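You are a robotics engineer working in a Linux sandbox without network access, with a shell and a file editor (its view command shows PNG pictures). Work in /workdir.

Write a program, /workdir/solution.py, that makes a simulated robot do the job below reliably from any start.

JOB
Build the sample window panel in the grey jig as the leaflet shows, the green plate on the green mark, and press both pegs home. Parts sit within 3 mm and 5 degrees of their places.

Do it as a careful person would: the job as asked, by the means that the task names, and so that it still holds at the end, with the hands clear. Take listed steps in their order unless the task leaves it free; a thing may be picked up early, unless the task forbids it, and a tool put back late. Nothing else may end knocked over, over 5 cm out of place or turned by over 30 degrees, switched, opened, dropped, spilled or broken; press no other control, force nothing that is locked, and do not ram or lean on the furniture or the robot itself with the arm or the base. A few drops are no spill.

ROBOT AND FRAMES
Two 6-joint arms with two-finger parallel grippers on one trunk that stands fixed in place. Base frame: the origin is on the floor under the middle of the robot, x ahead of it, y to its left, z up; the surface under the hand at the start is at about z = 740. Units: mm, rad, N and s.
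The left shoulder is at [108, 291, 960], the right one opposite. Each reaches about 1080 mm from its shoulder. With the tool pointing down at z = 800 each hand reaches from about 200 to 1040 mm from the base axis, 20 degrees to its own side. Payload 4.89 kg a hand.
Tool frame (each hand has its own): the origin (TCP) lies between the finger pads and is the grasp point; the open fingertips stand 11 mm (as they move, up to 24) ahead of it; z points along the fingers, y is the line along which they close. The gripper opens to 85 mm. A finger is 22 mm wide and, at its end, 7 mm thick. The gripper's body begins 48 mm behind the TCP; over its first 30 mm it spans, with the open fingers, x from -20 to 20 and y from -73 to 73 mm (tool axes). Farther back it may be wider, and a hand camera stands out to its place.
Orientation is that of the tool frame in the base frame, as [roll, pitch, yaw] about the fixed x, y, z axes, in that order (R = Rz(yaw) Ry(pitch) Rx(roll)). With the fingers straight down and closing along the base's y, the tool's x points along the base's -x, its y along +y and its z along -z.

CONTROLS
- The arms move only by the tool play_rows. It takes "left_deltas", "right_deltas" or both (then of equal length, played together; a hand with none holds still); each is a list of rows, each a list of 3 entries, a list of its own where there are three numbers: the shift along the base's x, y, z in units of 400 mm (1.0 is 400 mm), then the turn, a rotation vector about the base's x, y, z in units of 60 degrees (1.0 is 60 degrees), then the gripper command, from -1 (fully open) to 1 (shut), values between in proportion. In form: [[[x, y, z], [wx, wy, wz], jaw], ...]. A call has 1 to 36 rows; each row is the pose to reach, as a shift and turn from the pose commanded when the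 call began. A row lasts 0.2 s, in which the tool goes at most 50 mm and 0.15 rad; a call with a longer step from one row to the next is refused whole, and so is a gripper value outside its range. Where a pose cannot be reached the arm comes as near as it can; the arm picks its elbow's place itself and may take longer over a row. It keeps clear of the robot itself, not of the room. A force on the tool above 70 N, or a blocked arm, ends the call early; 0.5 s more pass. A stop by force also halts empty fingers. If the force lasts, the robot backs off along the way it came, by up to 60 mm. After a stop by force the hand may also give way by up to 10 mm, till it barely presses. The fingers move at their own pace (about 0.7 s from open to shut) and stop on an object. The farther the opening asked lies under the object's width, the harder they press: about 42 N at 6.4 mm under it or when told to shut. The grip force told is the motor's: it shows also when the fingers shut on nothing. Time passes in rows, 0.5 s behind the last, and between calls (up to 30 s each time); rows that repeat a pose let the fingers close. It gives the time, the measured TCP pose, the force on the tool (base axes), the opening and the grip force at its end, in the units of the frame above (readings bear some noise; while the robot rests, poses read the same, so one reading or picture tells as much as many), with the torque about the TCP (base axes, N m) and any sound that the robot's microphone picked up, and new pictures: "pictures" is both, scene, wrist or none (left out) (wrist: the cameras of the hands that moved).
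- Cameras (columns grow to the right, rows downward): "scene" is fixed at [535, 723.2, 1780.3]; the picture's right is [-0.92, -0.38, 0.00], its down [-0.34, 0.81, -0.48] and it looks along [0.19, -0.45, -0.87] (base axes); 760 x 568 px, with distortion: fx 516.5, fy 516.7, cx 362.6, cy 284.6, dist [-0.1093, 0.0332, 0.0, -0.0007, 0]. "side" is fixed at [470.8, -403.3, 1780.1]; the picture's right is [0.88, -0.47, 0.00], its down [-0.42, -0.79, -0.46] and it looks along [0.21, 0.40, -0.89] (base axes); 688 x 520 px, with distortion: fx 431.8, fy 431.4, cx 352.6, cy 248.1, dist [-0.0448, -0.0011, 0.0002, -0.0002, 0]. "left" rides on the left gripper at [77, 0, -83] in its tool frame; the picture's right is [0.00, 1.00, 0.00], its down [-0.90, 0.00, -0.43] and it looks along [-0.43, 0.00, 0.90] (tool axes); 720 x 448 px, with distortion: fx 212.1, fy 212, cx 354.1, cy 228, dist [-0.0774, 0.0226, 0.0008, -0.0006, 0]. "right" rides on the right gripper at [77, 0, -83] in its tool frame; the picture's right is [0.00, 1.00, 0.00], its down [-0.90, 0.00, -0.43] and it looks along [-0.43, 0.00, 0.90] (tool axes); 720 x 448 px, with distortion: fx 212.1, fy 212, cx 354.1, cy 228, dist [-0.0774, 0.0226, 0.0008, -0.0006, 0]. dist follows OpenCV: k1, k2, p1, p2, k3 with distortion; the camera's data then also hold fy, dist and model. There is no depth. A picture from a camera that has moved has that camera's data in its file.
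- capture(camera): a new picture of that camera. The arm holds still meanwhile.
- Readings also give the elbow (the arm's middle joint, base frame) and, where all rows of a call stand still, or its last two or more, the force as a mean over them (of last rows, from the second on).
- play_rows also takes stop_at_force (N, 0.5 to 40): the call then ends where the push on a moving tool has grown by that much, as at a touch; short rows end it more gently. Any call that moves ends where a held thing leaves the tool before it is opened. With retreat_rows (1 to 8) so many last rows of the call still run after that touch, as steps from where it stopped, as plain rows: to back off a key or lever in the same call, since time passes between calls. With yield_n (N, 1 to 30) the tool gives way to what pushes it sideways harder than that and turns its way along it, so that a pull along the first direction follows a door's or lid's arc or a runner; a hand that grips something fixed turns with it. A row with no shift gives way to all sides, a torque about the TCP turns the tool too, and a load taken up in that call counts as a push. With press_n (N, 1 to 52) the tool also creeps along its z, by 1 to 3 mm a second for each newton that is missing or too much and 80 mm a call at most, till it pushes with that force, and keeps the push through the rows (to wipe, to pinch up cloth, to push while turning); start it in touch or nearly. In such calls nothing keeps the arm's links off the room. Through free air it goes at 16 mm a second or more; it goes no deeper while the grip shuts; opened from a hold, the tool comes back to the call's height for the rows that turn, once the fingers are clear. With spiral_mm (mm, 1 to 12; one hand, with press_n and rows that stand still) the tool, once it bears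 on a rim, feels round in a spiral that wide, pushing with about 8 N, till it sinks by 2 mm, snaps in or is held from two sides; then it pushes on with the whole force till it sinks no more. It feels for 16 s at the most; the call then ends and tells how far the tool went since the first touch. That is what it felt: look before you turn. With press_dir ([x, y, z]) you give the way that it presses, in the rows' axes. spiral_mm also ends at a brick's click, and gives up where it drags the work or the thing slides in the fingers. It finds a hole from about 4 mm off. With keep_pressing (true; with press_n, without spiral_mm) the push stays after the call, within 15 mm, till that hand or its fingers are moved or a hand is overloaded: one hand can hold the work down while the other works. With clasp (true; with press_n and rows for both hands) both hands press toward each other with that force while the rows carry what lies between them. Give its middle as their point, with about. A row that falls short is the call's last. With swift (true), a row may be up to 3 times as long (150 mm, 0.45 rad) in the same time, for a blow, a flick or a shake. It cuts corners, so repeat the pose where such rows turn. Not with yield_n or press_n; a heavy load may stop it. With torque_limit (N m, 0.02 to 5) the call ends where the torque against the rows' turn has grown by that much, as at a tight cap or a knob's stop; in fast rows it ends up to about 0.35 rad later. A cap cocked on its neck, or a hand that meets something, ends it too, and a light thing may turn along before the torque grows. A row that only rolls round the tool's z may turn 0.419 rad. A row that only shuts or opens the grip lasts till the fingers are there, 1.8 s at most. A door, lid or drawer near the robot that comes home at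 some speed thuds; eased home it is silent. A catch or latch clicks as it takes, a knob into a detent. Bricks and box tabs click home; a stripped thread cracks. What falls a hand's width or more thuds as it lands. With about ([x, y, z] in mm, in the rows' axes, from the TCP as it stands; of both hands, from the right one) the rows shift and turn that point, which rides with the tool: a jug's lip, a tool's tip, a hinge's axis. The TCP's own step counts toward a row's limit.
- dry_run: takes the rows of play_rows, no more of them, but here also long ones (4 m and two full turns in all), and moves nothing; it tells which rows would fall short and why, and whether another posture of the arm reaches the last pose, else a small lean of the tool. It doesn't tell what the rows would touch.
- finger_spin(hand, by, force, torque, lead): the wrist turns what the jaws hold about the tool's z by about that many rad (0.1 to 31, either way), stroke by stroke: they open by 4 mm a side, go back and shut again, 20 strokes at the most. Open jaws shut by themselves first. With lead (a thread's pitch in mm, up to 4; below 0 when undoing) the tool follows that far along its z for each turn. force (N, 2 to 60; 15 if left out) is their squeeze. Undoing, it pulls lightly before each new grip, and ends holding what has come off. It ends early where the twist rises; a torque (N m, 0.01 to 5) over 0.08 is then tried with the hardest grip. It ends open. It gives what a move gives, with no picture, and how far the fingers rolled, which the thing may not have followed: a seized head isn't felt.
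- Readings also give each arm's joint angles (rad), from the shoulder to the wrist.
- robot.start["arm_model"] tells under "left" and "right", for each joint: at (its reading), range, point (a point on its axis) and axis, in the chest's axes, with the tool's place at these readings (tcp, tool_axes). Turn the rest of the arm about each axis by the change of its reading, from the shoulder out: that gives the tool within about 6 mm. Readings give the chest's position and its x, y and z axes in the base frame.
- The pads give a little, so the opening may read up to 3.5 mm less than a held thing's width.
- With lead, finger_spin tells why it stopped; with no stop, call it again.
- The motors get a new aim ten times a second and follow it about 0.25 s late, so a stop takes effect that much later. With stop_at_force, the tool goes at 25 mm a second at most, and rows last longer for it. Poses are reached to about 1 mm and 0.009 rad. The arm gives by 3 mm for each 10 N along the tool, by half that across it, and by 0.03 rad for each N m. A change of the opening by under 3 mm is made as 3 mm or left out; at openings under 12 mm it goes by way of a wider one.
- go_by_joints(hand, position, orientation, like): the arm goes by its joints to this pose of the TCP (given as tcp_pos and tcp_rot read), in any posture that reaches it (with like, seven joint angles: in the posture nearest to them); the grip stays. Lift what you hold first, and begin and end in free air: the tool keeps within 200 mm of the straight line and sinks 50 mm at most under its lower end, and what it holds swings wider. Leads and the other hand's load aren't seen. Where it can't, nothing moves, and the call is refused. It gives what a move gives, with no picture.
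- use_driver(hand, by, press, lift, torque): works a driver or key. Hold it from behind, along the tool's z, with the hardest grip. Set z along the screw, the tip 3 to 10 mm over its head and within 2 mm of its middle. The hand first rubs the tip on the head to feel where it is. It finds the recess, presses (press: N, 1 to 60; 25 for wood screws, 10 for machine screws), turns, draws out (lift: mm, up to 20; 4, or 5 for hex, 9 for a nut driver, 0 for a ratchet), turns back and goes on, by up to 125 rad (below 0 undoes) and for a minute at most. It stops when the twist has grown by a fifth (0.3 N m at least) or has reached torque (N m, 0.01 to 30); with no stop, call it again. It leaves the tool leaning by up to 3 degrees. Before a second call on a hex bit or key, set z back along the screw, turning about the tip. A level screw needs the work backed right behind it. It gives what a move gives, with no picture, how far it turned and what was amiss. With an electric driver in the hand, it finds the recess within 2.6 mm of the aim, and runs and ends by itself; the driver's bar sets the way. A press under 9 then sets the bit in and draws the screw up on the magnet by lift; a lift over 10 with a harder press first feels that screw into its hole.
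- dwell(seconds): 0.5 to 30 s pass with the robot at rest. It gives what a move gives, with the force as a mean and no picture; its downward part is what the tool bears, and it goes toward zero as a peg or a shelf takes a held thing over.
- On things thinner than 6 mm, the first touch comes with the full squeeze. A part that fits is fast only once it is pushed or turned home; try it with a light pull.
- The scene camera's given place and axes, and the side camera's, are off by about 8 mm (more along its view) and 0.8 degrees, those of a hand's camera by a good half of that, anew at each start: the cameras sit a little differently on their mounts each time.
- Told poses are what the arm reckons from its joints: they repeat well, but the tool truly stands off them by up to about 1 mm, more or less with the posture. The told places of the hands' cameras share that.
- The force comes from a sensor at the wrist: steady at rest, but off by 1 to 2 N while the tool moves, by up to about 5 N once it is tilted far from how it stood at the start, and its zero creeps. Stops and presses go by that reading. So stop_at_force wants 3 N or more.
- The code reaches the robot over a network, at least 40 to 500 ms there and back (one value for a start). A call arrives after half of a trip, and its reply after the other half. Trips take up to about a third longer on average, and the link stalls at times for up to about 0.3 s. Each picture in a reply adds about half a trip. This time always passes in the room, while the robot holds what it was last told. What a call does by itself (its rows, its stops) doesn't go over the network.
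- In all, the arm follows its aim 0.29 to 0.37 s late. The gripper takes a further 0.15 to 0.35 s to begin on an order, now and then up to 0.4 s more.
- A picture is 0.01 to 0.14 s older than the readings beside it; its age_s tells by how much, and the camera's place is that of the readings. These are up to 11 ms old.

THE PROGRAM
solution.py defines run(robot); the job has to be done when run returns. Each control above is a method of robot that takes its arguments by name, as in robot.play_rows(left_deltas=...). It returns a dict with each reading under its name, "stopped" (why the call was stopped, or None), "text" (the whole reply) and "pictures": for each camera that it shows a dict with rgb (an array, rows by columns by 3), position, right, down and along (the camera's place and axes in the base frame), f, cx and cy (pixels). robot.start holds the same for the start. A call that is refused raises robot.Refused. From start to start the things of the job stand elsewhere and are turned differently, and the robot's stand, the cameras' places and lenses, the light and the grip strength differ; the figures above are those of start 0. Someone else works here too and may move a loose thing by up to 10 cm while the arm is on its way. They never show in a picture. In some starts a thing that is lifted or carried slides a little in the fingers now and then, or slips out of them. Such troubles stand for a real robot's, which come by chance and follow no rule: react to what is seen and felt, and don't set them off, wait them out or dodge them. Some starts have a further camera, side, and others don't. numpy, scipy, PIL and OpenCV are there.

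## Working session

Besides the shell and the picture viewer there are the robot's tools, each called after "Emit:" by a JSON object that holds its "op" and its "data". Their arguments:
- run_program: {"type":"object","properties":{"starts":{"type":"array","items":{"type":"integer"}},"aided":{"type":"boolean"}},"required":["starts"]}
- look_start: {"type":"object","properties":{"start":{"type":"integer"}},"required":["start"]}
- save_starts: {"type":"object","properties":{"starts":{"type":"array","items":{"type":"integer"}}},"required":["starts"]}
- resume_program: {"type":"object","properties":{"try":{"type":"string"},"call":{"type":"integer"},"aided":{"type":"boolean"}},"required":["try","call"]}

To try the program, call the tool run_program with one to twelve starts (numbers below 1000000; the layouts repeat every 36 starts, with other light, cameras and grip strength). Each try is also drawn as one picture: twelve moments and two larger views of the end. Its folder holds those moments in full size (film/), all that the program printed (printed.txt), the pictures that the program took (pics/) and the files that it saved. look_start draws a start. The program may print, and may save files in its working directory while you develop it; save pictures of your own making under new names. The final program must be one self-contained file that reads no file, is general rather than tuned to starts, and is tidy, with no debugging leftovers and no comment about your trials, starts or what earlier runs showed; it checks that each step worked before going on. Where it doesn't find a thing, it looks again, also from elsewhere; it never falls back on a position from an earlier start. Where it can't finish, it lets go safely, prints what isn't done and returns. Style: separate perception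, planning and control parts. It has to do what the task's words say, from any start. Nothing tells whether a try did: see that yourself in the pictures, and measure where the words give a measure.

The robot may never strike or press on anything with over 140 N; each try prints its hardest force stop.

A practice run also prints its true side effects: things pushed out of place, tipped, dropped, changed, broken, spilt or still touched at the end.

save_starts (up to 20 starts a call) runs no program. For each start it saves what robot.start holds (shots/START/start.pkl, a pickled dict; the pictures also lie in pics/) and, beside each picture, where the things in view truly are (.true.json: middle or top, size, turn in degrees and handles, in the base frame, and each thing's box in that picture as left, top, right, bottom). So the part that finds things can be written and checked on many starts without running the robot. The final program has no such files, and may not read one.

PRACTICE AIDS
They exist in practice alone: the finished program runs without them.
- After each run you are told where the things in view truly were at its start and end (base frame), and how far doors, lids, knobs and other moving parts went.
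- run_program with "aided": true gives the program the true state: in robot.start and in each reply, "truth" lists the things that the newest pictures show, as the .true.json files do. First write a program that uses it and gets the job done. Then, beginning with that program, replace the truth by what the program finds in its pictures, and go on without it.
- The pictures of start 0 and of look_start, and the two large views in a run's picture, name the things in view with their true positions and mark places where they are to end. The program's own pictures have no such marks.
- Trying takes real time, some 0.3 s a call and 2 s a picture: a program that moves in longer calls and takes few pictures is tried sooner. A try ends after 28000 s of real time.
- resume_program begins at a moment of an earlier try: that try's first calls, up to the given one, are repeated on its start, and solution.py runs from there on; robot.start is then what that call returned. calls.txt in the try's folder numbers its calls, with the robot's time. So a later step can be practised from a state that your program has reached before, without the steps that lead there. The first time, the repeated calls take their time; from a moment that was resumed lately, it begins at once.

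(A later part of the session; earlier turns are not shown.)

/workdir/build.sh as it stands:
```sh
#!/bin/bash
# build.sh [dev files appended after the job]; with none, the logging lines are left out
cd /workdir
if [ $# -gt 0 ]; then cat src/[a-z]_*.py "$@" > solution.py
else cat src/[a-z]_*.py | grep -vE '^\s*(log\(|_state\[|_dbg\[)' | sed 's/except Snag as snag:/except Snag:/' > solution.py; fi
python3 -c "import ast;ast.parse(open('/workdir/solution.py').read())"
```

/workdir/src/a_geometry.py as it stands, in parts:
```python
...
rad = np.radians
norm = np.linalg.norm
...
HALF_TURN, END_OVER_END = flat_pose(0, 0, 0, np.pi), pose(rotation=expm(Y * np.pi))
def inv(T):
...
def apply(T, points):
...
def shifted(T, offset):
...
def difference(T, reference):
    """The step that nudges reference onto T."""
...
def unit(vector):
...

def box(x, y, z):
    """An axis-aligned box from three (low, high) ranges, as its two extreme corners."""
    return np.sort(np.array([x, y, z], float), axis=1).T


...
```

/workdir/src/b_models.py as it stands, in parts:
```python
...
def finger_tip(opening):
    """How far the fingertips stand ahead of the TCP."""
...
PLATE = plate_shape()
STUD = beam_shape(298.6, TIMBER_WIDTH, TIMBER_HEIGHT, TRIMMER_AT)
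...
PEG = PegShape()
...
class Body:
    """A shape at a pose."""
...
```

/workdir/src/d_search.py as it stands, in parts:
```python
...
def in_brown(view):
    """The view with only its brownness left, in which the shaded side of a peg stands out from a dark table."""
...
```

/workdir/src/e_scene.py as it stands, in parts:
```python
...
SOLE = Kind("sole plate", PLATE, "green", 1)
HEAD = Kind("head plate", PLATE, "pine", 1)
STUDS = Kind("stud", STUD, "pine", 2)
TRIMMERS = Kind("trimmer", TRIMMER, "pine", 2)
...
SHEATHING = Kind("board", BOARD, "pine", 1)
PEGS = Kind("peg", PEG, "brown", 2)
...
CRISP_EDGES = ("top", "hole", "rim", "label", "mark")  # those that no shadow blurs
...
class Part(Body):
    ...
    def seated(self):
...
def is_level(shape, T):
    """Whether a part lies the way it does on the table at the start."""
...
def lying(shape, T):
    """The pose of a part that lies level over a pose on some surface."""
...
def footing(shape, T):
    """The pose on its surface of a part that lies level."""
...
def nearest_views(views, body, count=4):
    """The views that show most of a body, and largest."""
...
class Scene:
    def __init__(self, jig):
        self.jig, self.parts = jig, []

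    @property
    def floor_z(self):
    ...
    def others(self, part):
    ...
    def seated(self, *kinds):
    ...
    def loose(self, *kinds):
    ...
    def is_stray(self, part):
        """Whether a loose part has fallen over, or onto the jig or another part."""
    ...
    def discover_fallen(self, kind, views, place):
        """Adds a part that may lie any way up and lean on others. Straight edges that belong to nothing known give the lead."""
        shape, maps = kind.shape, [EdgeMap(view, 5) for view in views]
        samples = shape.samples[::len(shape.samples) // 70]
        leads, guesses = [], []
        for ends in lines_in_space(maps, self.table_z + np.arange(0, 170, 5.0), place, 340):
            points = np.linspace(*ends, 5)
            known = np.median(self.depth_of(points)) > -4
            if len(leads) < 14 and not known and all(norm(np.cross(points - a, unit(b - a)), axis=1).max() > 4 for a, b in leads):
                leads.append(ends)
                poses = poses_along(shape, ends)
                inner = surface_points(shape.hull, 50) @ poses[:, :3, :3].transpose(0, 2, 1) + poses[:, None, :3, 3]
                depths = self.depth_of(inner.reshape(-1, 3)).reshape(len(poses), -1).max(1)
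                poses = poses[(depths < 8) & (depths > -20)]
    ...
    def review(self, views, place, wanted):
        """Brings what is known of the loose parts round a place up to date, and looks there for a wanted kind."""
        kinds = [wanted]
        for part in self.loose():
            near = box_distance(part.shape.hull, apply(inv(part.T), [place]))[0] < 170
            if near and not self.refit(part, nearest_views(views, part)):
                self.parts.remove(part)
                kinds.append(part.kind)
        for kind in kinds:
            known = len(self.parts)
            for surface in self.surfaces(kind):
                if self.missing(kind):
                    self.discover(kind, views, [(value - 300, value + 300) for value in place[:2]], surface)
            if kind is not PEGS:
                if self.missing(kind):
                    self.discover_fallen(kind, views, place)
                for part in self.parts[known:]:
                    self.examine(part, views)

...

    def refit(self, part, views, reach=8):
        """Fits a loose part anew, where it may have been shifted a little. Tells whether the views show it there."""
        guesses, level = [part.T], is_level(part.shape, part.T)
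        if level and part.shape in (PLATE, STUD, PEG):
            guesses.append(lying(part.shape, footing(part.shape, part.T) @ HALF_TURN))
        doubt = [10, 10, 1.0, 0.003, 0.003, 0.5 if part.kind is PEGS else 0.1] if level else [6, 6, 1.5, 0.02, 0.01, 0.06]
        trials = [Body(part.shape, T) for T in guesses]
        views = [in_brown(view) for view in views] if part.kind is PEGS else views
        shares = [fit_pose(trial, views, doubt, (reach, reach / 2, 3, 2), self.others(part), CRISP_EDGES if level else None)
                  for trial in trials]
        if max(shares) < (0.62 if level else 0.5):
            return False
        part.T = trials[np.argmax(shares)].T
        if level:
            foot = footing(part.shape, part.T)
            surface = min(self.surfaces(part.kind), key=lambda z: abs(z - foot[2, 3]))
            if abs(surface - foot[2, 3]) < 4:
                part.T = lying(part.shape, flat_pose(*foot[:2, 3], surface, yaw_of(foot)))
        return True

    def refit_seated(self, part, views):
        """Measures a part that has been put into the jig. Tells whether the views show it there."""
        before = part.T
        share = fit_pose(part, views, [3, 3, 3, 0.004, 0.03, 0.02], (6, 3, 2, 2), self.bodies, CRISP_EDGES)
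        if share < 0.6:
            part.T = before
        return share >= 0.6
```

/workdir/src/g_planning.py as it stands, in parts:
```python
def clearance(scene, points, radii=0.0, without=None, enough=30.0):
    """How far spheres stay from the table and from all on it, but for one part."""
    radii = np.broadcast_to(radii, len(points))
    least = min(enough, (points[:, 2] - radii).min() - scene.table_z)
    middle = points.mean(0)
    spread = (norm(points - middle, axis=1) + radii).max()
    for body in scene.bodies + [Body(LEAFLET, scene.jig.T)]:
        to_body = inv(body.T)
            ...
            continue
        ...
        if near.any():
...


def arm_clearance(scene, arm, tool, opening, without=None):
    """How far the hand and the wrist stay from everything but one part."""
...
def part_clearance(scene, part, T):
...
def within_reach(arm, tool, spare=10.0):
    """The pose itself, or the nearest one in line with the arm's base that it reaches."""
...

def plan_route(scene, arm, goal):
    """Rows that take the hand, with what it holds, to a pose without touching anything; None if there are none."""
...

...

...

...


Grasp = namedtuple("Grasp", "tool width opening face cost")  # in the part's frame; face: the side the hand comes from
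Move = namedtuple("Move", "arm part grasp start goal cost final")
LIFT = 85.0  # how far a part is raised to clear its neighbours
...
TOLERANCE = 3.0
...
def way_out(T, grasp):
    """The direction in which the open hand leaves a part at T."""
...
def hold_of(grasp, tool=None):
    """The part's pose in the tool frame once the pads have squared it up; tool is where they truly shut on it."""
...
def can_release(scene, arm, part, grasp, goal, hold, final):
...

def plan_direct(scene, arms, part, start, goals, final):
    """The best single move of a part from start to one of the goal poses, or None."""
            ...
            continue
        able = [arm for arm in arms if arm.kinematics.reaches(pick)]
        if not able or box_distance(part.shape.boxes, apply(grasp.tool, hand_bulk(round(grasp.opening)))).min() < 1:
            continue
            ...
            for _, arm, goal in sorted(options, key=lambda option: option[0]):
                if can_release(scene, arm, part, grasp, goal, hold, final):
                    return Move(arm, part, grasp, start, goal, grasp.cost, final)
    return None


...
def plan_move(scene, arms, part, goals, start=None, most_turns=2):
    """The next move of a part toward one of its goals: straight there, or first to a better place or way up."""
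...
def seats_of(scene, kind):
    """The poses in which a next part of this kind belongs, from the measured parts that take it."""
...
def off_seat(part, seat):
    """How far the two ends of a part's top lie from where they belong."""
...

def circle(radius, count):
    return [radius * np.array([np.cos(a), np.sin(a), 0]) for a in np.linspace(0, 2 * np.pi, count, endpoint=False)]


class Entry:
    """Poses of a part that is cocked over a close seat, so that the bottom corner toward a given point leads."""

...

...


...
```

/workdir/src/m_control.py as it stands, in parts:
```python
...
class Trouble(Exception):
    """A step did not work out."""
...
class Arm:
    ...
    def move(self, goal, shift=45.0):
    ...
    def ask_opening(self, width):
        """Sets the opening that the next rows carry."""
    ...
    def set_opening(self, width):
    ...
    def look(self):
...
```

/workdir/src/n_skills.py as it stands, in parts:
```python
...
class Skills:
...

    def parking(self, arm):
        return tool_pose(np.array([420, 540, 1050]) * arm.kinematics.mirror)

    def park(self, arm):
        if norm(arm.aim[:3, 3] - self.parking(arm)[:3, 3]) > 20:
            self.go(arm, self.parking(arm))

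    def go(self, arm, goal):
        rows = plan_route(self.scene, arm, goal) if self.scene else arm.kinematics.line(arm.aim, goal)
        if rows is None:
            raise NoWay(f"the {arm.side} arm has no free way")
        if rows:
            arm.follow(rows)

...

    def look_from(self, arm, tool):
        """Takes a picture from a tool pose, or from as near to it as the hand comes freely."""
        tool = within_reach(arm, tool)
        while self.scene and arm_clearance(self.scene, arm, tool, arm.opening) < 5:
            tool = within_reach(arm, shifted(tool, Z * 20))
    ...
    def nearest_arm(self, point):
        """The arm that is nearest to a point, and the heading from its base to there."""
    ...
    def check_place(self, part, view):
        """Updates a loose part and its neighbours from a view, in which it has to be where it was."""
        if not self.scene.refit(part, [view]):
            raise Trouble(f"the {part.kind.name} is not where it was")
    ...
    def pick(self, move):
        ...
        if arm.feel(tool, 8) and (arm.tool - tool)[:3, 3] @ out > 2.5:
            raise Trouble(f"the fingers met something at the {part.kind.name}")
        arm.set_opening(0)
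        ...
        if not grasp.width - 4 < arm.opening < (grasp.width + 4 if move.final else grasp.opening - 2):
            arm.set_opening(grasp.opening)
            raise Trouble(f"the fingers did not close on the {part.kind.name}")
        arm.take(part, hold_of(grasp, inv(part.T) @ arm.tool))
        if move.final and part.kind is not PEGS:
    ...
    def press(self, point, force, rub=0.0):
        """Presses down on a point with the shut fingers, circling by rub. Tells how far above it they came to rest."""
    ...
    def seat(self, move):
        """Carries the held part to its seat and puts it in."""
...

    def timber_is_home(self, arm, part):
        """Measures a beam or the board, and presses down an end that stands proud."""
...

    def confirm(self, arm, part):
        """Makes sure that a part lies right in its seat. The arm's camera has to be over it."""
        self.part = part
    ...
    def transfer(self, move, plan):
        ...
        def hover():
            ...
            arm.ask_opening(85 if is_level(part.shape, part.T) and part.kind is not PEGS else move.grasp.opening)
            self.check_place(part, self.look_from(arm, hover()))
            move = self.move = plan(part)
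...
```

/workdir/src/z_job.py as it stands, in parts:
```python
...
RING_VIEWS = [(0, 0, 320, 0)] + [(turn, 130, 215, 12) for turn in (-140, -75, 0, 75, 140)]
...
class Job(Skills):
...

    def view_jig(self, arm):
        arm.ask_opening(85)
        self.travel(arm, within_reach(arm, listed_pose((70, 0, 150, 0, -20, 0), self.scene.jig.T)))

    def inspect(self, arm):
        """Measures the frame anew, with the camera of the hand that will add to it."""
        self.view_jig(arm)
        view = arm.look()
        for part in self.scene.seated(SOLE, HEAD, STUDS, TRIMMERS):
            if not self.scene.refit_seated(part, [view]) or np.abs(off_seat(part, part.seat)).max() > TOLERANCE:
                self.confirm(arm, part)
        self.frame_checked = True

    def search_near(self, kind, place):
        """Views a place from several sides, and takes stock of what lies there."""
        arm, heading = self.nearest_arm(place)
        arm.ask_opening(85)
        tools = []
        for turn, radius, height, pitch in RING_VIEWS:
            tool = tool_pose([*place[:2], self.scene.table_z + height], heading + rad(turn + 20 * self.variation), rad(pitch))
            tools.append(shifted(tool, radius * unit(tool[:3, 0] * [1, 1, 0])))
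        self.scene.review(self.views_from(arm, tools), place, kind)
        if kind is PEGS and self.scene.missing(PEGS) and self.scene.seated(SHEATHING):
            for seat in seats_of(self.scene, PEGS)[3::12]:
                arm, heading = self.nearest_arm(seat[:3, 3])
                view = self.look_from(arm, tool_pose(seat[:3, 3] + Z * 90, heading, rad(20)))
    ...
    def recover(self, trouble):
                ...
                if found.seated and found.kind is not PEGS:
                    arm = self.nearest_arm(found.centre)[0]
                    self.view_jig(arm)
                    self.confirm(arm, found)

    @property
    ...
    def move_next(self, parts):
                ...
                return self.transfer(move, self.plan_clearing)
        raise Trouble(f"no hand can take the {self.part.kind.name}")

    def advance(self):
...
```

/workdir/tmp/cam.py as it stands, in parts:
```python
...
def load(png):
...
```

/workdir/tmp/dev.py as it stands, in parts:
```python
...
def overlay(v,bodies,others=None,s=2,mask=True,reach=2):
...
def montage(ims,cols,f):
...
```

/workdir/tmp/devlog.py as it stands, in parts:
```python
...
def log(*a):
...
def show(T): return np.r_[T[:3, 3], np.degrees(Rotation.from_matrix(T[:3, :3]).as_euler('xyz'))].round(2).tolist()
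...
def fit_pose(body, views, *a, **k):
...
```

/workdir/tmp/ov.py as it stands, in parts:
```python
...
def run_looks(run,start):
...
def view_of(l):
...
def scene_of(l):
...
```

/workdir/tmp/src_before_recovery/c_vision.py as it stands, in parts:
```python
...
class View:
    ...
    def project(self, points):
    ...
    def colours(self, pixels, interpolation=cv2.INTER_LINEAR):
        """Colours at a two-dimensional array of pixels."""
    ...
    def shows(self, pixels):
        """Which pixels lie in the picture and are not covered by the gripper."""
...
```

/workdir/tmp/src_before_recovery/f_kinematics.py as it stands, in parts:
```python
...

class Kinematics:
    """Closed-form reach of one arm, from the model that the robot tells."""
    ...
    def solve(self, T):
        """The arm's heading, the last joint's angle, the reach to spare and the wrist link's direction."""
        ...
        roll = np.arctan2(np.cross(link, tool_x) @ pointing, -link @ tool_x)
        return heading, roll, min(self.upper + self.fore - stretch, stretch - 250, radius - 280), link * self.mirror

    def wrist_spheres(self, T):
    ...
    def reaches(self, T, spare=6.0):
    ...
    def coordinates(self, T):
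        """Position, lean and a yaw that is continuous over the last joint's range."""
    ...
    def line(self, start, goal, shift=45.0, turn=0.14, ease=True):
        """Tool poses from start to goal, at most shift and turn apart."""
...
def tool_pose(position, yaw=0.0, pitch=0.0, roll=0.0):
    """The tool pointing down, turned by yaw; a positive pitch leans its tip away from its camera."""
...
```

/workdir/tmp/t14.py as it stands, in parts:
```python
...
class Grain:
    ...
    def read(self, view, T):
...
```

```bash
cd /workdir; sed -n '/^\[80\]/,/^\[104\]/p' runs/022_start14/log.txt | cut -c1-150;  sed -n '/^\[86\]/,/^\[109\]/p' runs/022_start11/log.txt | cut -c1-150; cd tmp; cat > t20.py <<'E'
__name__='x'; exec(open('ov.py').read())
class A: pass
def arms_of(start):
    S=pickle.load(open(f'../shots/{int(start)%36}/start.pkl','rb')); arms=[]
    for side in('left','right'):
        a=A(); a.side=side; a.kinematics=Kinematics(S['arm_model'][side],np.array(S['chest position'])); a.held=None; a.opening=85; a.aim=tool_pose(np.array([420,540,1050])*a.kinematics.mirror); arms.append(a)
    return arms
def gdesc(m):
    G=m.grasp.tool; z=G[:3,2]; y=G[:3,1]; tip=G[:3,3]+z*finger_tip(m.grasp.width)
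    return '%s%s c%.1f'%(m.arm.side[0].upper(),'' if m.final else '*',m.grasp.cost)+' (s%.0f p%.0f r%.0f d%.0f)'%(tip[0],np.degrees(np.arcsin(z[0])),np.degrees(np.arcsin(y[2])),m.part.shape.size[2]/2-tip[2])
def scene_at(run,start,call): return scene_of([l for l in run_looks(run,start) if l['call']>=call][0])
E
python3 - <<'E'
exec(open('t20.py').read())
sc=scene_at('022',14,105); arms=arms_of(14); p=[p for p in sc.parts if p.kind is HEAD][0]; print(show(p.T))
m=plan_move(sc,arms,p,seats_of(sc,HEAD)); print(gdesc(m)); hover=shifted(p.T@m.grasp.tool,way_out(p.T,m.grasp)*LIFT); a=m.arm
print(show(hover),a.kinematics.solve(hover)[:3],a.kinematics.coordinates(hover),a.kinematics.coordinates(a.aim),arm_clearance(sc,a,hover,48))
for T in a.kinematics.line(a.aim,hover)[::2]: print(show(T).round(0),np.round(a.kinematics.solve(T)[1:3],1),round(arm_clearance(sc,a,T,85)))
E
python3 ov.py 022 11 99 101 103 105 -r
```

```text
[80]     refit head plate True [1.0] [-3.  -1.2  0.1] [-5.5  2.5 -1.8]
[80] move head plate L* c5.7 (s0 p34 r90 d32) [640.16, 137.68, 778.01, -88.78, 0.05, 26.86]
[82]     refit head plate True [0.98] [ 1.3  0.7 -0. ] [-7.5  0.4 -1.3]
[84]    gripped 62.7 30.0 [-0.4 -0.7  0.7]
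[88]    set down off(part axes) [-1.9 -0.  -0.5] mrad [-2.6 -0.2 -0.3] [0.4 0.  4. ]
[91] TROUBLE the right arm has no free way
[103]     refit head plate True [0.76] [-0.3 -0.1  0.6] [-5.5 -3.3  2.4]
[104] TROUBLE the right arm has no free way
[86]     refit sole plate True [1.0] [-1.4 -1.1  0.6] [7.9 2.5 2.9]
[86] move sole plate L* c5.7 (s0 p34 r90 d32) [991.78, 467.47, 759.0, -91.96, 0.26, 71.48]
[88]     refit sole plate True [0.97] [0.3 0.5 0.5] [10.6 -1.2 -5.4]
[90]    gripped 63.4 27.6 [0.2 0.5 0.4]
[94]    set down off(part axes) [-4.4  0.3 -0. ] mrad [-2.5 -2.   0.4] [-0.5 -0.1  0.1]
[97] TROUBLE the right arm has no free way
[109]     refit sole plate False [0.38] [0. 0. 0.] [0. 0. 0.]
[ 443.46  161.17  860.72   35.     89.77 -174.6 ]
R* c5.7 (s0 p34 r0 d28)
[350.06 214.27 873.88 179.76 -55.81 -29.4 ] (np.float64(-1.2322345307776639), np.float64(-1.261026719586667), np.float64(178.95159308016264)) [350.06 214.27 873.88  -0.48  -0.85   2.63] [ 420. -540. 1050.    0.   -0.    0.] 22.0
[ 419. -530. 1048. -180.    1. -178.] [-0.7 67.8] 22
[ 415. -482. 1036. -177.    3. -168.] [-0.8 35.8] 22
[ 409. -424. 1023. -173.    5. -157.] [-0.8  8.5] 22
[ 404. -366. 1009. -168.    6. -145.] [-0.8 -3. ] 22
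[ 398. -308.  996. -163.    4. -133.] [-0.8  3.1] 22
[ 393. -250.  982. -159.    1. -122.] [-0.8 25.6] 22
[ 388. -192.  969. -155.   -4. -111.] [-0.8 61.1] 22
[ 382. -134.  955. -152.  -10. -102.] [-0.8 91.7] 22
[ 377.  -76.  942. -150.  -18.  -92.] [ -0.8 126.6] 22
[ 372.  -18.  928. -150.  -26.  -83.] [ -0.9 169.4] 22
[ 366.   40.  915. -152.  -34.  -73.] [ -1.  218.1] 22
[ 361.   98.  901. -157.  -43.  -62.] [ -1.1 271.4] 16
[ 355.  156.  887. -166.  -50.  -48.] [ -1.2 238.7] 21
[ 351.  205.  876. -177.  -55.  -33.] [ -1.2 189.1] 22
```

View /workdir/tmp/a.png

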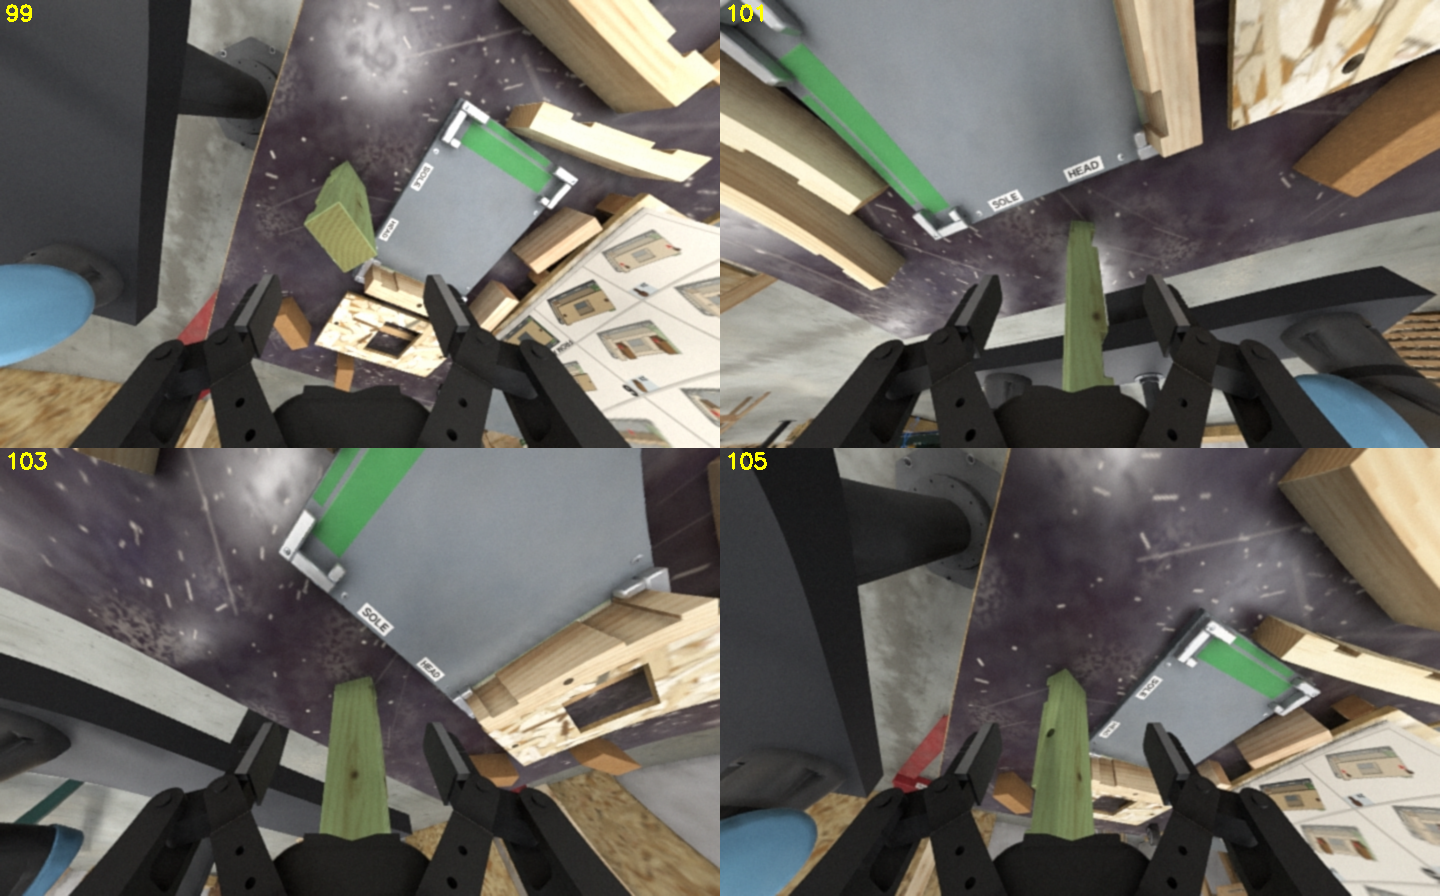

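```bash
cd /workdir/tmp; python3 - <<'E'
exec(open('t20.py').read())
L=[l for l in run_looks('022',11) if 98<=l['call']<=109]; arms=arms_of(11); sc=scene_of(L[0]); a=arms[0] if L[0]['side']=='left' else arms[1]
tools=[(view_of(l).mount.arm_error@view_of(l).told_tool) for l in L]
for l,T,N in zip(L,tools,tools[1:]+tools[-1:]):
    a.aim=T; rows=plan_route(sc,a,N) or [T]
    print(l['call'],show(T).round(0),round(arm_clearance(sc,a,T,85),1),len(rows),[round(arm_clearance(sc,a,R,85)) for R in rows])
montage([overlay(view_of(l),sc.parts[:],sc.bodies,s=1,mask=False) for l in L[-2:]],2,'a.png')
E
```

```text
99 [ 495.   11. 1058. -180.    0.  116.] 22.0 26 [22, 22, 22, 22, 22, 22, 22, 22, 22, 22, 22, 22, 22, 22, 22, 22, 22, 22, 22, 22, 22, 22, 22, 22, 22, 22]
101 [ 615.  -39.  953. -180.   12.  -23.] 22.0 12 [22, 22, 22, 22, 22, 22, 22, 22, 22, 22, 22, 22]
103 [ 592.   98.  954. -180.   12.   41.] 22.0 14 [22, 22, 22, 22, 22, 22, 22, 22, 22, 22, 22, 22, 22, 22]
105 [437. 127. 954. 180.  12. 117.] 22.0 14 [22, 22, 22, 22, 22, 22, 22, 22, 22, 22, 22, 22, 22, 22]
107 [ 368.  -15.  954. -180.   12. -168.] 22.0 12 [22, 22, 22, 22, 22, 22, 22, 22, 22, 22, 22, 22]
109 [ 465. -115.  954. -180.   12. -103.] 22.0 1 [22]
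```

View /workdir/tmp/a.png

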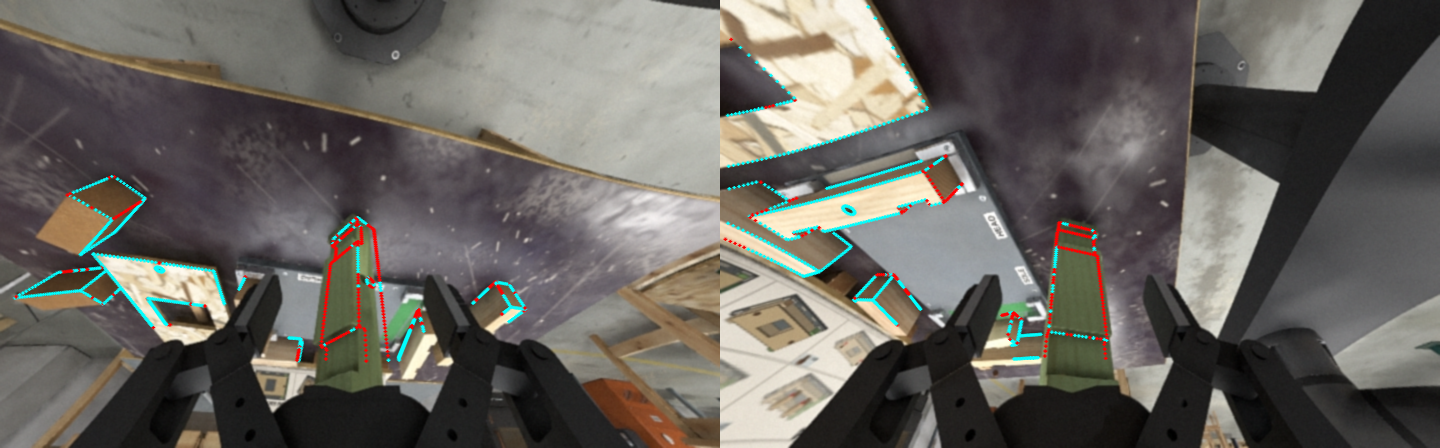

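```bash
cd /workdir/tmp; python3 - <<'E'
exec(open('t20.py').read())
ims=[]
for st in (17,11,10,9):
    L=run_looks('022',st)[:14]; V=[view_of(l) for l in L]; J=L[0]['jig']
    xs,ys=np.arange(100,1400,4.),np.arange(-1000,1100,4.); P=np.stack(np.broadcast_arrays(xs[:,None],ys[None],740.),-1)
    C=[]
    for v in V:
        px=v.project(P); c=v.colours(px); c[~v.shows(px)|(unit(v.eye-P)[...,2]<0.25)]=np.nan; C.append(c)
    import warnings; warnings.simplefilter('ignore'); im=np.nan_to_num(np.nanmedian(C,0)).astype(np.uint8).copy()
    for x in (200,300,400): cv2.line(im,(0,(x-100)//4),(525,(x-100)//4),(255,255,0) if x==300 else (255,0,0),1)
    cv2.putText(im,'%d J%d'%(st,J[0,3]),(5,315),0,.6,(255,255,0),2); ims.append(im)
montage(ims,2,'a.png')
E
```

```text
(no output)
```

View /workdir/tmp/a.png

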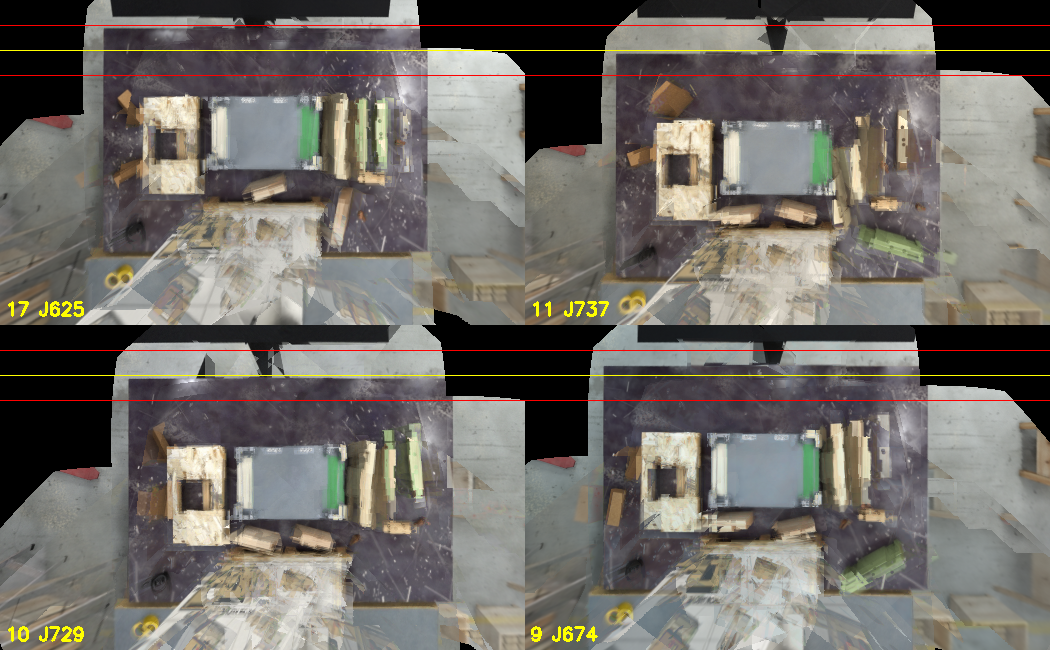

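```bash
cd /workdir; cat > tmp/ed.py <<'E'
def sub(p, old, new):
    p='/workdir/src/'+p if '/' not in p else p
    s=open(p).read(); assert s.count(old)==1,(p,old,s.count(old)); open(p,'w').write(s.replace(old,new))
def between(p, a, b, new):
    p='/workdir/src/'+p if '/' not in p else p
    s=open(p).read(); assert s.count(a)==1,(a,s.count(a)); i=s.index(a); j=s.index(b,i) if b else len(s); open(p,'w').write(s[:i]+new+s[j:])
E
python3 - <<'E'
exec(open('/workdir/tmp/ed.py').read())
sub('f_kinematics.py','''        return heading, roll, min(self.upper + self.fore - stretch, stretch - 250, radius - 280), link * self.mirror
''','''        spare = min(self.upper + self.fore - stretch, stretch - 250, radius - 280, self.base[0] + wrist[0] - TRUNK_FRONT)
        return heading, roll, spare, link * self.mirror
''')
sub('f_kinematics.py','''class Kinematics:''','''TRUNK_FRONT = 280.0  # the wrists stay ahead of this


class Kinematics:''')
between('g_planning.py','def plan_route(','Grasp = namedtuple','''def plan_route(scene, arm, start, goal, opening, held=None, hold=None):
    """Rows that take the hand, with what it holds, to a pose without touching anything; None if there are none."""
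    def room(tool):
        hand = arm_clearance(scene, arm, tool, opening, held)
        return min(hand, part_clearance(scene, held, tool @ hold)) if held else hand

    def waypoint(tool, z, pull):
        inward = unit((arm.kinematics.base - tool[:3, 3]) * [1, 1, 0])
        return within_reach(arm, shifted(tool, Z * (z - tool[2, 3]) + inward * pull))

    need = min(20.0, room(start) - 1, room(goal) - 1)
    top = max(start[2, 3], goal[2, 3])
    detours = [[]] + [[waypoint(start, top + lift, pull), waypoint(goal, top + lift, pull)] for lift, pull in DETOURS]
    for detour in detours:
        stops = [start] + detour + [goal]
        rows = [T for a, b in zip(stops, stops[1:]) if norm(difference(a, b)) > 1e-6 for T in arm.kinematics.line(a, b)]
        if all(arm.kinematics.solve(T)[2] > 0 for T in rows) and all(room(T) >= need for T in rows):
            return rows
    return None


def parking(arm):
    return tool_pose(np.array([420, 540, 1050]) * arm.kinematics.mirror)


''')
sub('g_planning.py','''def clearance(scene,''','''DETOURS = (0, 0), (30, 0), (30, 70), (30, -90), (90, 0), (90, 160), (90, -150), (170, 0), (170, 250)  # higher, nearer


def clearance(scene,''')
sub('g_planning.py','''                if can_release(scene, arm, part, grasp, goal, hold, final):
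                    return Move(arm, part, grasp, start, goal, grasp.cost, final)
''','''                move = Move(arm, part, grasp, start, goal, grasp.cost, final)
                if can_release(scene, arm, part, grasp, goal, hold, final) and has_ways(scene, move):
                    return move
''')
sub('g_planning.py','''def plan_direct(''','''def has_ways(scene, move):
    """Whether the hand can come from its parking place, carry the part, and go back."""
    arm, part, grasp = move[:3]
    hold = hold_of(grasp)
    pick, place = move.start @ grasp.tool, move.goal @ inv(hold)
    ways = ((parking(arm), shifted(pick, way_out(move.start, grasp) * LIFT), grasp.opening),
            (shifted(pick, Z * LIFT), shifted(place, Z * LIFT), grasp.width, part, hold),
            (shifted(place, way_out(move.goal, grasp) * LIFT), parking(arm), grasp.opening))
    return all(plan_route(scene, arm, *way) is not None for way in ways)


def plan_direct(''')
sub('g_planning.py','''        able = [arm for arm in arms if arm.kinematics.reaches(pick)]
''','''        if any(norm(difference(pick, failed) * [1, 1, 1, 60, 60, 60]) < 16 for failed in scene.failed_picks):
            continue
        able = [arm for arm in arms if arm.kinematics.reaches(pick)]
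''')
sub('e_scene.py','''        self.jig, self.parts = jig, []
''','''        self.jig, self.parts = jig, []
        self.failed_picks = []  # tool poses at which the fingers got no hold
''')
between('e_scene.py','    def refit(self','        if level:\n            foot','''    def refit(self, part, views, reach=8, widely=False):
        """Fits a loose part anew, where it may have been shifted a little. Tells whether the views show it there."""
        guesses, level = [part.T], is_level(part.shape, part.T)
        if level and part.shape in (PLATE, STUD, PEG):
            guesses.append(lying(part.shape, footing(part.shape, part.T) @ HALF_TURN))
        if widely:
            guesses = [shifted(T, offset) for T in guesses for offset in circle(9, 8)]
        doubt = [10, 10, 1.0, 0.003, 0.003, 0.5 if part.kind is PEGS else 0.1] if level else [6, 6, 1.5, 0.02, 0.01, 0.06]
        trials = [Body(part.shape, T) for T in guesses]
        views = [in_brown(view) for view in views] if part.kind is PEGS else views
        shares = [fit_pose(trial, views, doubt, (reach, reach / 2, 3, 2), self.others(part), CRISP_EDGES if level else None)
                  for trial in trials]
        if max(shares) < (0.62 if level else 0.5) + 0.12 * widely:
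            return False
        part.T = trials[np.argmax(shares)].T
''')
sub('e_scene.py','''            if near and not self.refit(part, nearest_views(views, part)):''','''            if near and not self.find_again(part, nearest_views(views, part)):''')
sub('e_scene.py','''    def refit_seated(''','''    def find_again(self, part, views):
        return self.refit(part, views) or self.refit(part, views, widely=True)

    def refit_seated(''')
sub('e_scene.py','self.table_z + np.arange(0, 170, 5.0)','self.table_z + np.r_[0:170:5.0, 170:310:10.0]')
between('g_planning.py','def circle(','class Entry','')
sub('a_geometry.py','''def box(x''','''def circle(radius, count):
    """Level offsets, evenly round a circle."""
    return [radius * np.array([np.cos(a), np.sin(a), 0]) for a in np.linspace(0, 2 * np.pi, count, endpoint=False)]


def box(x''')

p='n_skills.py'
between(p,'    def parking(self','        if rows is None:','''    def park(self, arm):
        if norm(arm.aim[:3, 3] - parking(arm)[:3, 3]) > 20:
            self.go(arm, parking(arm))

    def go(self, arm, goal):
        if self.scene:
            rows = plan_route(self.scene, arm, arm.aim, goal, arm.opening, arm.held, arm.hold)
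        else:
            rows = arm.kinematics.line(arm.aim, goal)
''')
sub(p,'def look_from(self, arm, tool):','def look_from(self, arm, tool, room=20):')
sub(p,'arm.opening) < 5:','arm.opening) < room:')
sub(p,'self.look_from(arm, hover())','self.look_from(arm, hover(), 0)')
sub(p,'if not self.scene.refit(part, [view]):','if not self.scene.find_again(part, [view]):')
sub(p,'''            raise Trouble(f"the fingers met something''','''            self.scene.failed_picks.append(tool)
            raise Trouble(f"the fingers met something''')
sub(p,'''            arm.set_opening(grasp.opening)
            raise''','''            arm.set_opening(grasp.opening)
            self.scene.failed_picks.append(tool)
            raise''')
between(p,'    def timber_is_home(','    def confirm(','''    def view_jig(self, arm):
        """Two pictures of the jig, from far enough apart to tell heights well."""
        arm.ask_opening(85)
        return [self.look_from(arm, self.scene.jig.T @ tool_pose((x, y, 160), pitch=rad(-20))) for x, y in ((30, -55), (120, 55))]

    def is_seen_home(self, part, views):
        seen = self.scene.refit_seated(part, views)
        log("   seated at", seen, show(inv(self.scene.jig.T) @ part.T), off_seat(part, part.seat).ravel())
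        return seen and np.abs(off_seat(part, part.seat)).max() < TOLERANCE

    def timber_is_home(self, arm, part):
        """Measures a beam or the board, closer if in doubt, and presses down an end that stands proud."""
        if self.is_seen_home(part, [arm.look()]):
            return True
        for _ in range(3):
            if self.is_seen_home(part, self.view_jig(arm)):
                return True
            heights = off_seat(part, part.seat)[:, 2]
            if heights.max() < 2 or part.kind is SHEATHING:
                break
            x, _, z = part.shape.size / 2
            self.press(apply(part.seat, ((x - 25) * np.sign(heights[1] - heights[0]), 0, z)), 20)
        return False

''')
p='z_job.py'
between(p,'    def view_jig(','    def search_near(','''    def inspect(self, arm):
        """Measures the frame anew, with the camera of the hand that will add to it."""
        views = self.view_jig(arm)
        for part in self.scene.seated(SOLE, HEAD, STUDS, TRIMMERS):
            if not self.is_seen_home(part, views):
                self.confirm(arm, part)
        self.frame_checked = True

''')
sub(p,'''        tools = []
        for turn, radius, height, pitch in RING_VIEWS:
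            tool = tool_pose([*place[:2], self.scene.table_z + height],''','''        tools, lowest = [], max([0] + [apply(part.T, part.shape.bulk)[:, 2].max() + 80 for part in self.scene.parts])
        for turn, radius, height, pitch in RING_VIEWS:
            tool = tool_pose([*place[:2], max(self.scene.table_z + height, lowest)],''')
sub(p,'''                    arm = self.nearest_arm(found.centre)[0]
                    self.view_jig(arm)
                    self.confirm(arm, found)
''','''                    self.confirm(self.nearest_arm(found.centre)[0], found)
''')
sub(p,'''        raise Trouble(f"no hand can take the {self.part.kind.name}")
''','''        self.scene.failed_picks.clear()
        raise Trouble(f"no hand can take the {self.part.kind.name}")
''')
sub('n_skills.py','''right in its seat. The arm's camera has to be over it."""''','''right in its seat."""''')
E
./build.sh; python3 tmp/lint.py; cd tmp; sed -i 's/a.kinematics=Kinematics(S\[.arm_model.\]\[side\],np.array(S\[.chest position.\])); arms/a.kinematics=Kinematics(S["arm_model"][side],np.array(S["chest position"])); arms/' t8.py; time python3 t8.py planonly 2>&1 | grep -E "FAIL|^[0-9]+ ([3-9]|[0-9][0-9])s"| cut -c1-170; python3 - <<'E'
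exec(open('t20.py').read())
for st,c in ((14,79),(11,85),(7,85),(15,279)):
    sc=scene_at('022',st,c); arms=arms_of(st); p=[p for p in sc.loose() if sc.is_stray(p)][0]
    for i in range(5):
        t=time.time(); m=plan_move(sc,arms,p,seats_of(sc,p.kind)); print(st,p.kind.name,'%.0fs'%(time.time()-t),m and gdesc(m),m and show(m.goal).round(0))
        if not m or m.final: break
        p.T=m.goal
E
```

```text
undefined {}
unknown attrs {'arm': 1723, 'goal': 1728, 'final': 1950, 'face': 1272, 'width': 1297, 'start': 1304, 'grasp': 1694, 'SIDEWAYS': 571, 'cost': 1267, '_replace': 1968, 'GRAIN_STEPS': 581}
unused ['run', 'BAY_AT']
long lines 5 lines 2168
0 4s trim L c1.3 (s0 p8 r0 d28) | insu R* c0.0 | peg L c0.1 (s-7 p52 r-0 d11) | peg L c4.0 (s-9 p32 r0 d15)
6 3s trim L c1.3 (s18 p0 r0 d28) | peg L* c2.0 (s1 p10 r-10 d17) | peg R c4.0 (s-9 p32 r0 d15)
7 3s head L* c3.2 (s0 p0 r-8 d28) | peg L c0.1 (s-7 p52 r-0 d11)
8 3s trim R c2.5 (s0 p0 r0 d16) | peg L* c0.0 | peg R c1.5 (s-8 p45 r-0 d12)
9 3s sole L c5.3 (s18 p-24 r0 d28) | stud R c2.5 (s0 p0 r0 d16) | trim L c1.0 (s0 p0 r0 d28) | peg L c4.1 (s-9 p32 r-0 d15) | FAIL peg
10 5s trim R c5.3 (s18 p-24 r0 d28) | insu R* c0.0 | peg L c1.4 (s-8 p45 r0 d12) | peg L* c2.0 (s1 p10 r-10 d17)
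11 4s sole L* c8.8 (s0 p0 r-22 d28) | trim R c4.0 (s0 p-24 r0 d28) | trim L* c3.2 (s0 p0 r-8 d28) | peg L* c0.0 | peg R c2.9 (s-8 p38 r-0 d14)
14 3s trim L* c3.2 (s0 p0 r-8 d28) | insu R* c0.0 | peg L* c0.0 | peg L c2.9 (s-8 p38 r-0 d14)
15 3s stud L* c4.5 (s-18 p0 r-8 d28) | trim R c2.7 (s0 p-16 r0 d28) | insu R c1.3 (s-18 p0 r0 d11) | peg L c4.0 (s-9 p32 r0 d15)
16 3s trim L c1.0 (s0 p0 r0 d28) | peg L c2.8 (s-8 p38 r0 d14)
17 3s peg L* c1.1 (s-16 p-2 r-0 d18) | peg R c1.5 (s-8 p45 r-0 d12)
18 4s trim L c2.7 (s0 p16 r0 d28) | trim R* c10.3 (s18 p-35 r7 d28) | insu R* c0.0 | peg L* c0.0 | peg R c1.5 (s-8 p45 r-0 d12)
19 5s trim R c8.7 (s36 p-16 r0 d16) | insu R* c0.0 | peg L* c0.0
20 3s trim R c1.3 (s18 p0 r0 d28) | insu R c1.3 (s-18 p0 r0 d11) | peg L c1.4 (s-8 p45 r0 d12) | peg L* c1.0 (s-16 p-2 r0 d18) | peg R c1.5 (s-8 p45 r-0 d12)
21 5s trim L c1.3 (s-18 p0 r0 d28) | trim R* c6.5 (s0 p-20 r8 d28) | peg L* c0.0 | FAIL peg
22 4s trim L c7.8 (s-18 p24 r0 d16) | insu R* c0.0 | peg L c1.3 (s-7 p58 r-0 d10) | peg L* c2.0 (s1 p10 r-10 d17)
23 5s stud L* c3.2 (s0 p0 r-8 d28) | trim L c1.0 (s0 p0 r0 d28) | trim L c2.6 (s-18 p8 r0 d28) | insu R* c0.0 | peg L* c0.0 | peg L c2.9 (s-8 p38 r-0 d14)
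25 3s trim L c4.0 (s0 p24 r0 d28) | insu R c2.6 (s-18 p8 r0 d11) | peg L* c4.0 (s0 p9 r-10 d13)
28 3s head L c2.6 (s18 p-8 r0 d28) | trim L c1.3 (s0 p8 r0 d28) | trim L* c5.7 (s0 p34 r0 d28) | insu R c1.3 (s-18 p0 r0 d11) | peg L* c3.8 (s-21 p-35 r0 d13)
29 3s trim R c9.1 (s36 p-24 r0 d16) | insu R c2.6 (s18 p-8 r0 d11) | peg L* c2.0 (s1 p10 r-10 d17)
31 3s stud L c2.3 (s0 p-8 r0 d28) | peg L* c0.0 | peg R c1.5 (s-8 p45 r-0 d12)
32 7s trim L* c6.7 (s0 p0 r-8 d16) | insu R* c0.0 | peg L* c0.0 | peg L c1.5 (s-8 p45 r-0 d12) | peg L* c2.9 (s-20 p-25 r0 d15)
33 4s head L c2.7 (s0 p16 r0 d28) | stud L c2.6 (s18 p-8 r0 d28) | trim R* c4.5 (s-18 p0 r-8 d28) | trim L* c8.8 (s0 p0 r-22 d28)
34 3s trim L c1.3 (s0 p-8 r0 d28) | trim R c1.3 (s0 p-8 r0 d28) | insu R c1.3 (s-18 p0 r0 d11) | peg L* c2.0 (s-18 p-14 r0 d16)
35 3s trim R* c7.3 (s-18 p0 r-15 d28) | insu R c1.3 (s-18 p0 r0 d11) | peg L* c1.0 (s-16 p-2 r0 d18) | peg R c1.5 (s-8 p45 r-0 d12)
14 head plate 1s L* c5.7 (s0 p34 r90 d32) [444. 161. 860.  57.  90. 177.]
14 head plate 80s L* c5.7 (s0 p34 r90 d32) [444. 281. 860.  87.  90. 177.]
14 head plate 0s L* c5.7 (s0 p34 r0 d28) [444. 281. 772.   0.   0.  60.]
14 head plate 0s R c0.0 (s0 p0 r0 d28) [679.   0. 790.   0.   0.   0.]
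11 sole plate 1s L* c5.7 (s0 p34 r90 d32) [ 495.   10.  859. -134.   90.  -14.]
11 sole plate 0s R* c5.7 (s0 p34 r0 d28) [495.  10. 771.  -0.   0.  90.]
11 sole plate 0s R c0.0 (s0 p0 r0 d28) [730. 171. 789.   0.   0. 180.]
7 head plate 0s R* c5.7 (s0 p34 r-90 d31) [444.   8. 860. -35.  90. -95.]
7 head plate 1s R* c5.7 (s0 p34 r0 d28) [ 444. -112.  772.   -0.   -0.  -60.]
7 head plate 0s R c0.0 (s0 p0 r0 d28) [ 679. -153.  790.   -0.    0.   -0.]
15 trimmer 3s L* c15.3 (s0 p-34 r75 d32) [494.  59. 809. 158. -90.  22.]
15 trimmer 0s L* c7.0 (s18 p-34 r0 d28) [ 494.  299.  771.   -0.   -0. -120.]
15 trimmer 0s L c0.0 (s0 p0 r0 d28) [730. -16. 789.   0.  -0. 180.]
real	1m52.298s
user	1m45.144s
sys	0m0.291s
```

```bash
cd /workdir && ls && wc -l src/*.py solution.py && cat build.sh && ls tmp | head -100 && cat tmp/cfg.py
```

```text
build.sh
pics
runs
shots
solution.py
src
start0
tmp
   130 src/a_geometry.py
   203 src/b_models.py
   291 src/c_vision.py
   212 src/d_search.py
   247 src/e_scene.py
    75 src/f_kinematics.py
   337 src/g_planning.py
   130 src/m_control.py
   364 src/n_skills.py
   201 src/z_job.py
  2168 solution.py
  4358 total
#!/bin/bash
# build.sh [dev files appended after the job]; with none, the logging lines are left out
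cd /workdir
if [ $# -gt 0 ]; then cat src/[a-z]_*.py "$@" > solution.py
else cat src/[a-z]_*.py | grep -vE '^\s*(log\(|_state\[|_dbg\[)' | sed 's/except Snag as snag:/except Snag:/' > solution.py; fi
python3 -c "import ast;ast.parse(open('/workdir/solution.py').read())"
_res.py
a.png
b.png
ba.py
base.py
base2.py
cal005.pkl
cam.py
cfg.py
dev.py
devlog.py
drops.py
ed.py
kin.py
l0.txt
l26.txt
l4.txt
l8.txt
lint.py
m_survey.py
mkresume.py
mont.py
orth.py
ov.py
p1.py
p2.py
p3.py
p4.py
q1.py
q2.py
q3.py
src_bak_0930
src_before_recovery
sum.sh
t1.py
t10.py
t11.py
t12.py
t13.py
t14.py
t15.py
t16.py
t17.py
t18.py
t19.py
t2.py
t20.py
t3.py
t4.py
t5.py
t6.py
t7.py
t8.py
t9.py
tab.py
x1.py
x2.py
x3.py
x4.py
x5.py

_SEED = 0
_CHANCE = {"sole": 0.2, "head": 0.2, "stud": 0.2, "trim": 0.2, "insu": 0.2, "boar": 0.3, "peg": 0.3}
```

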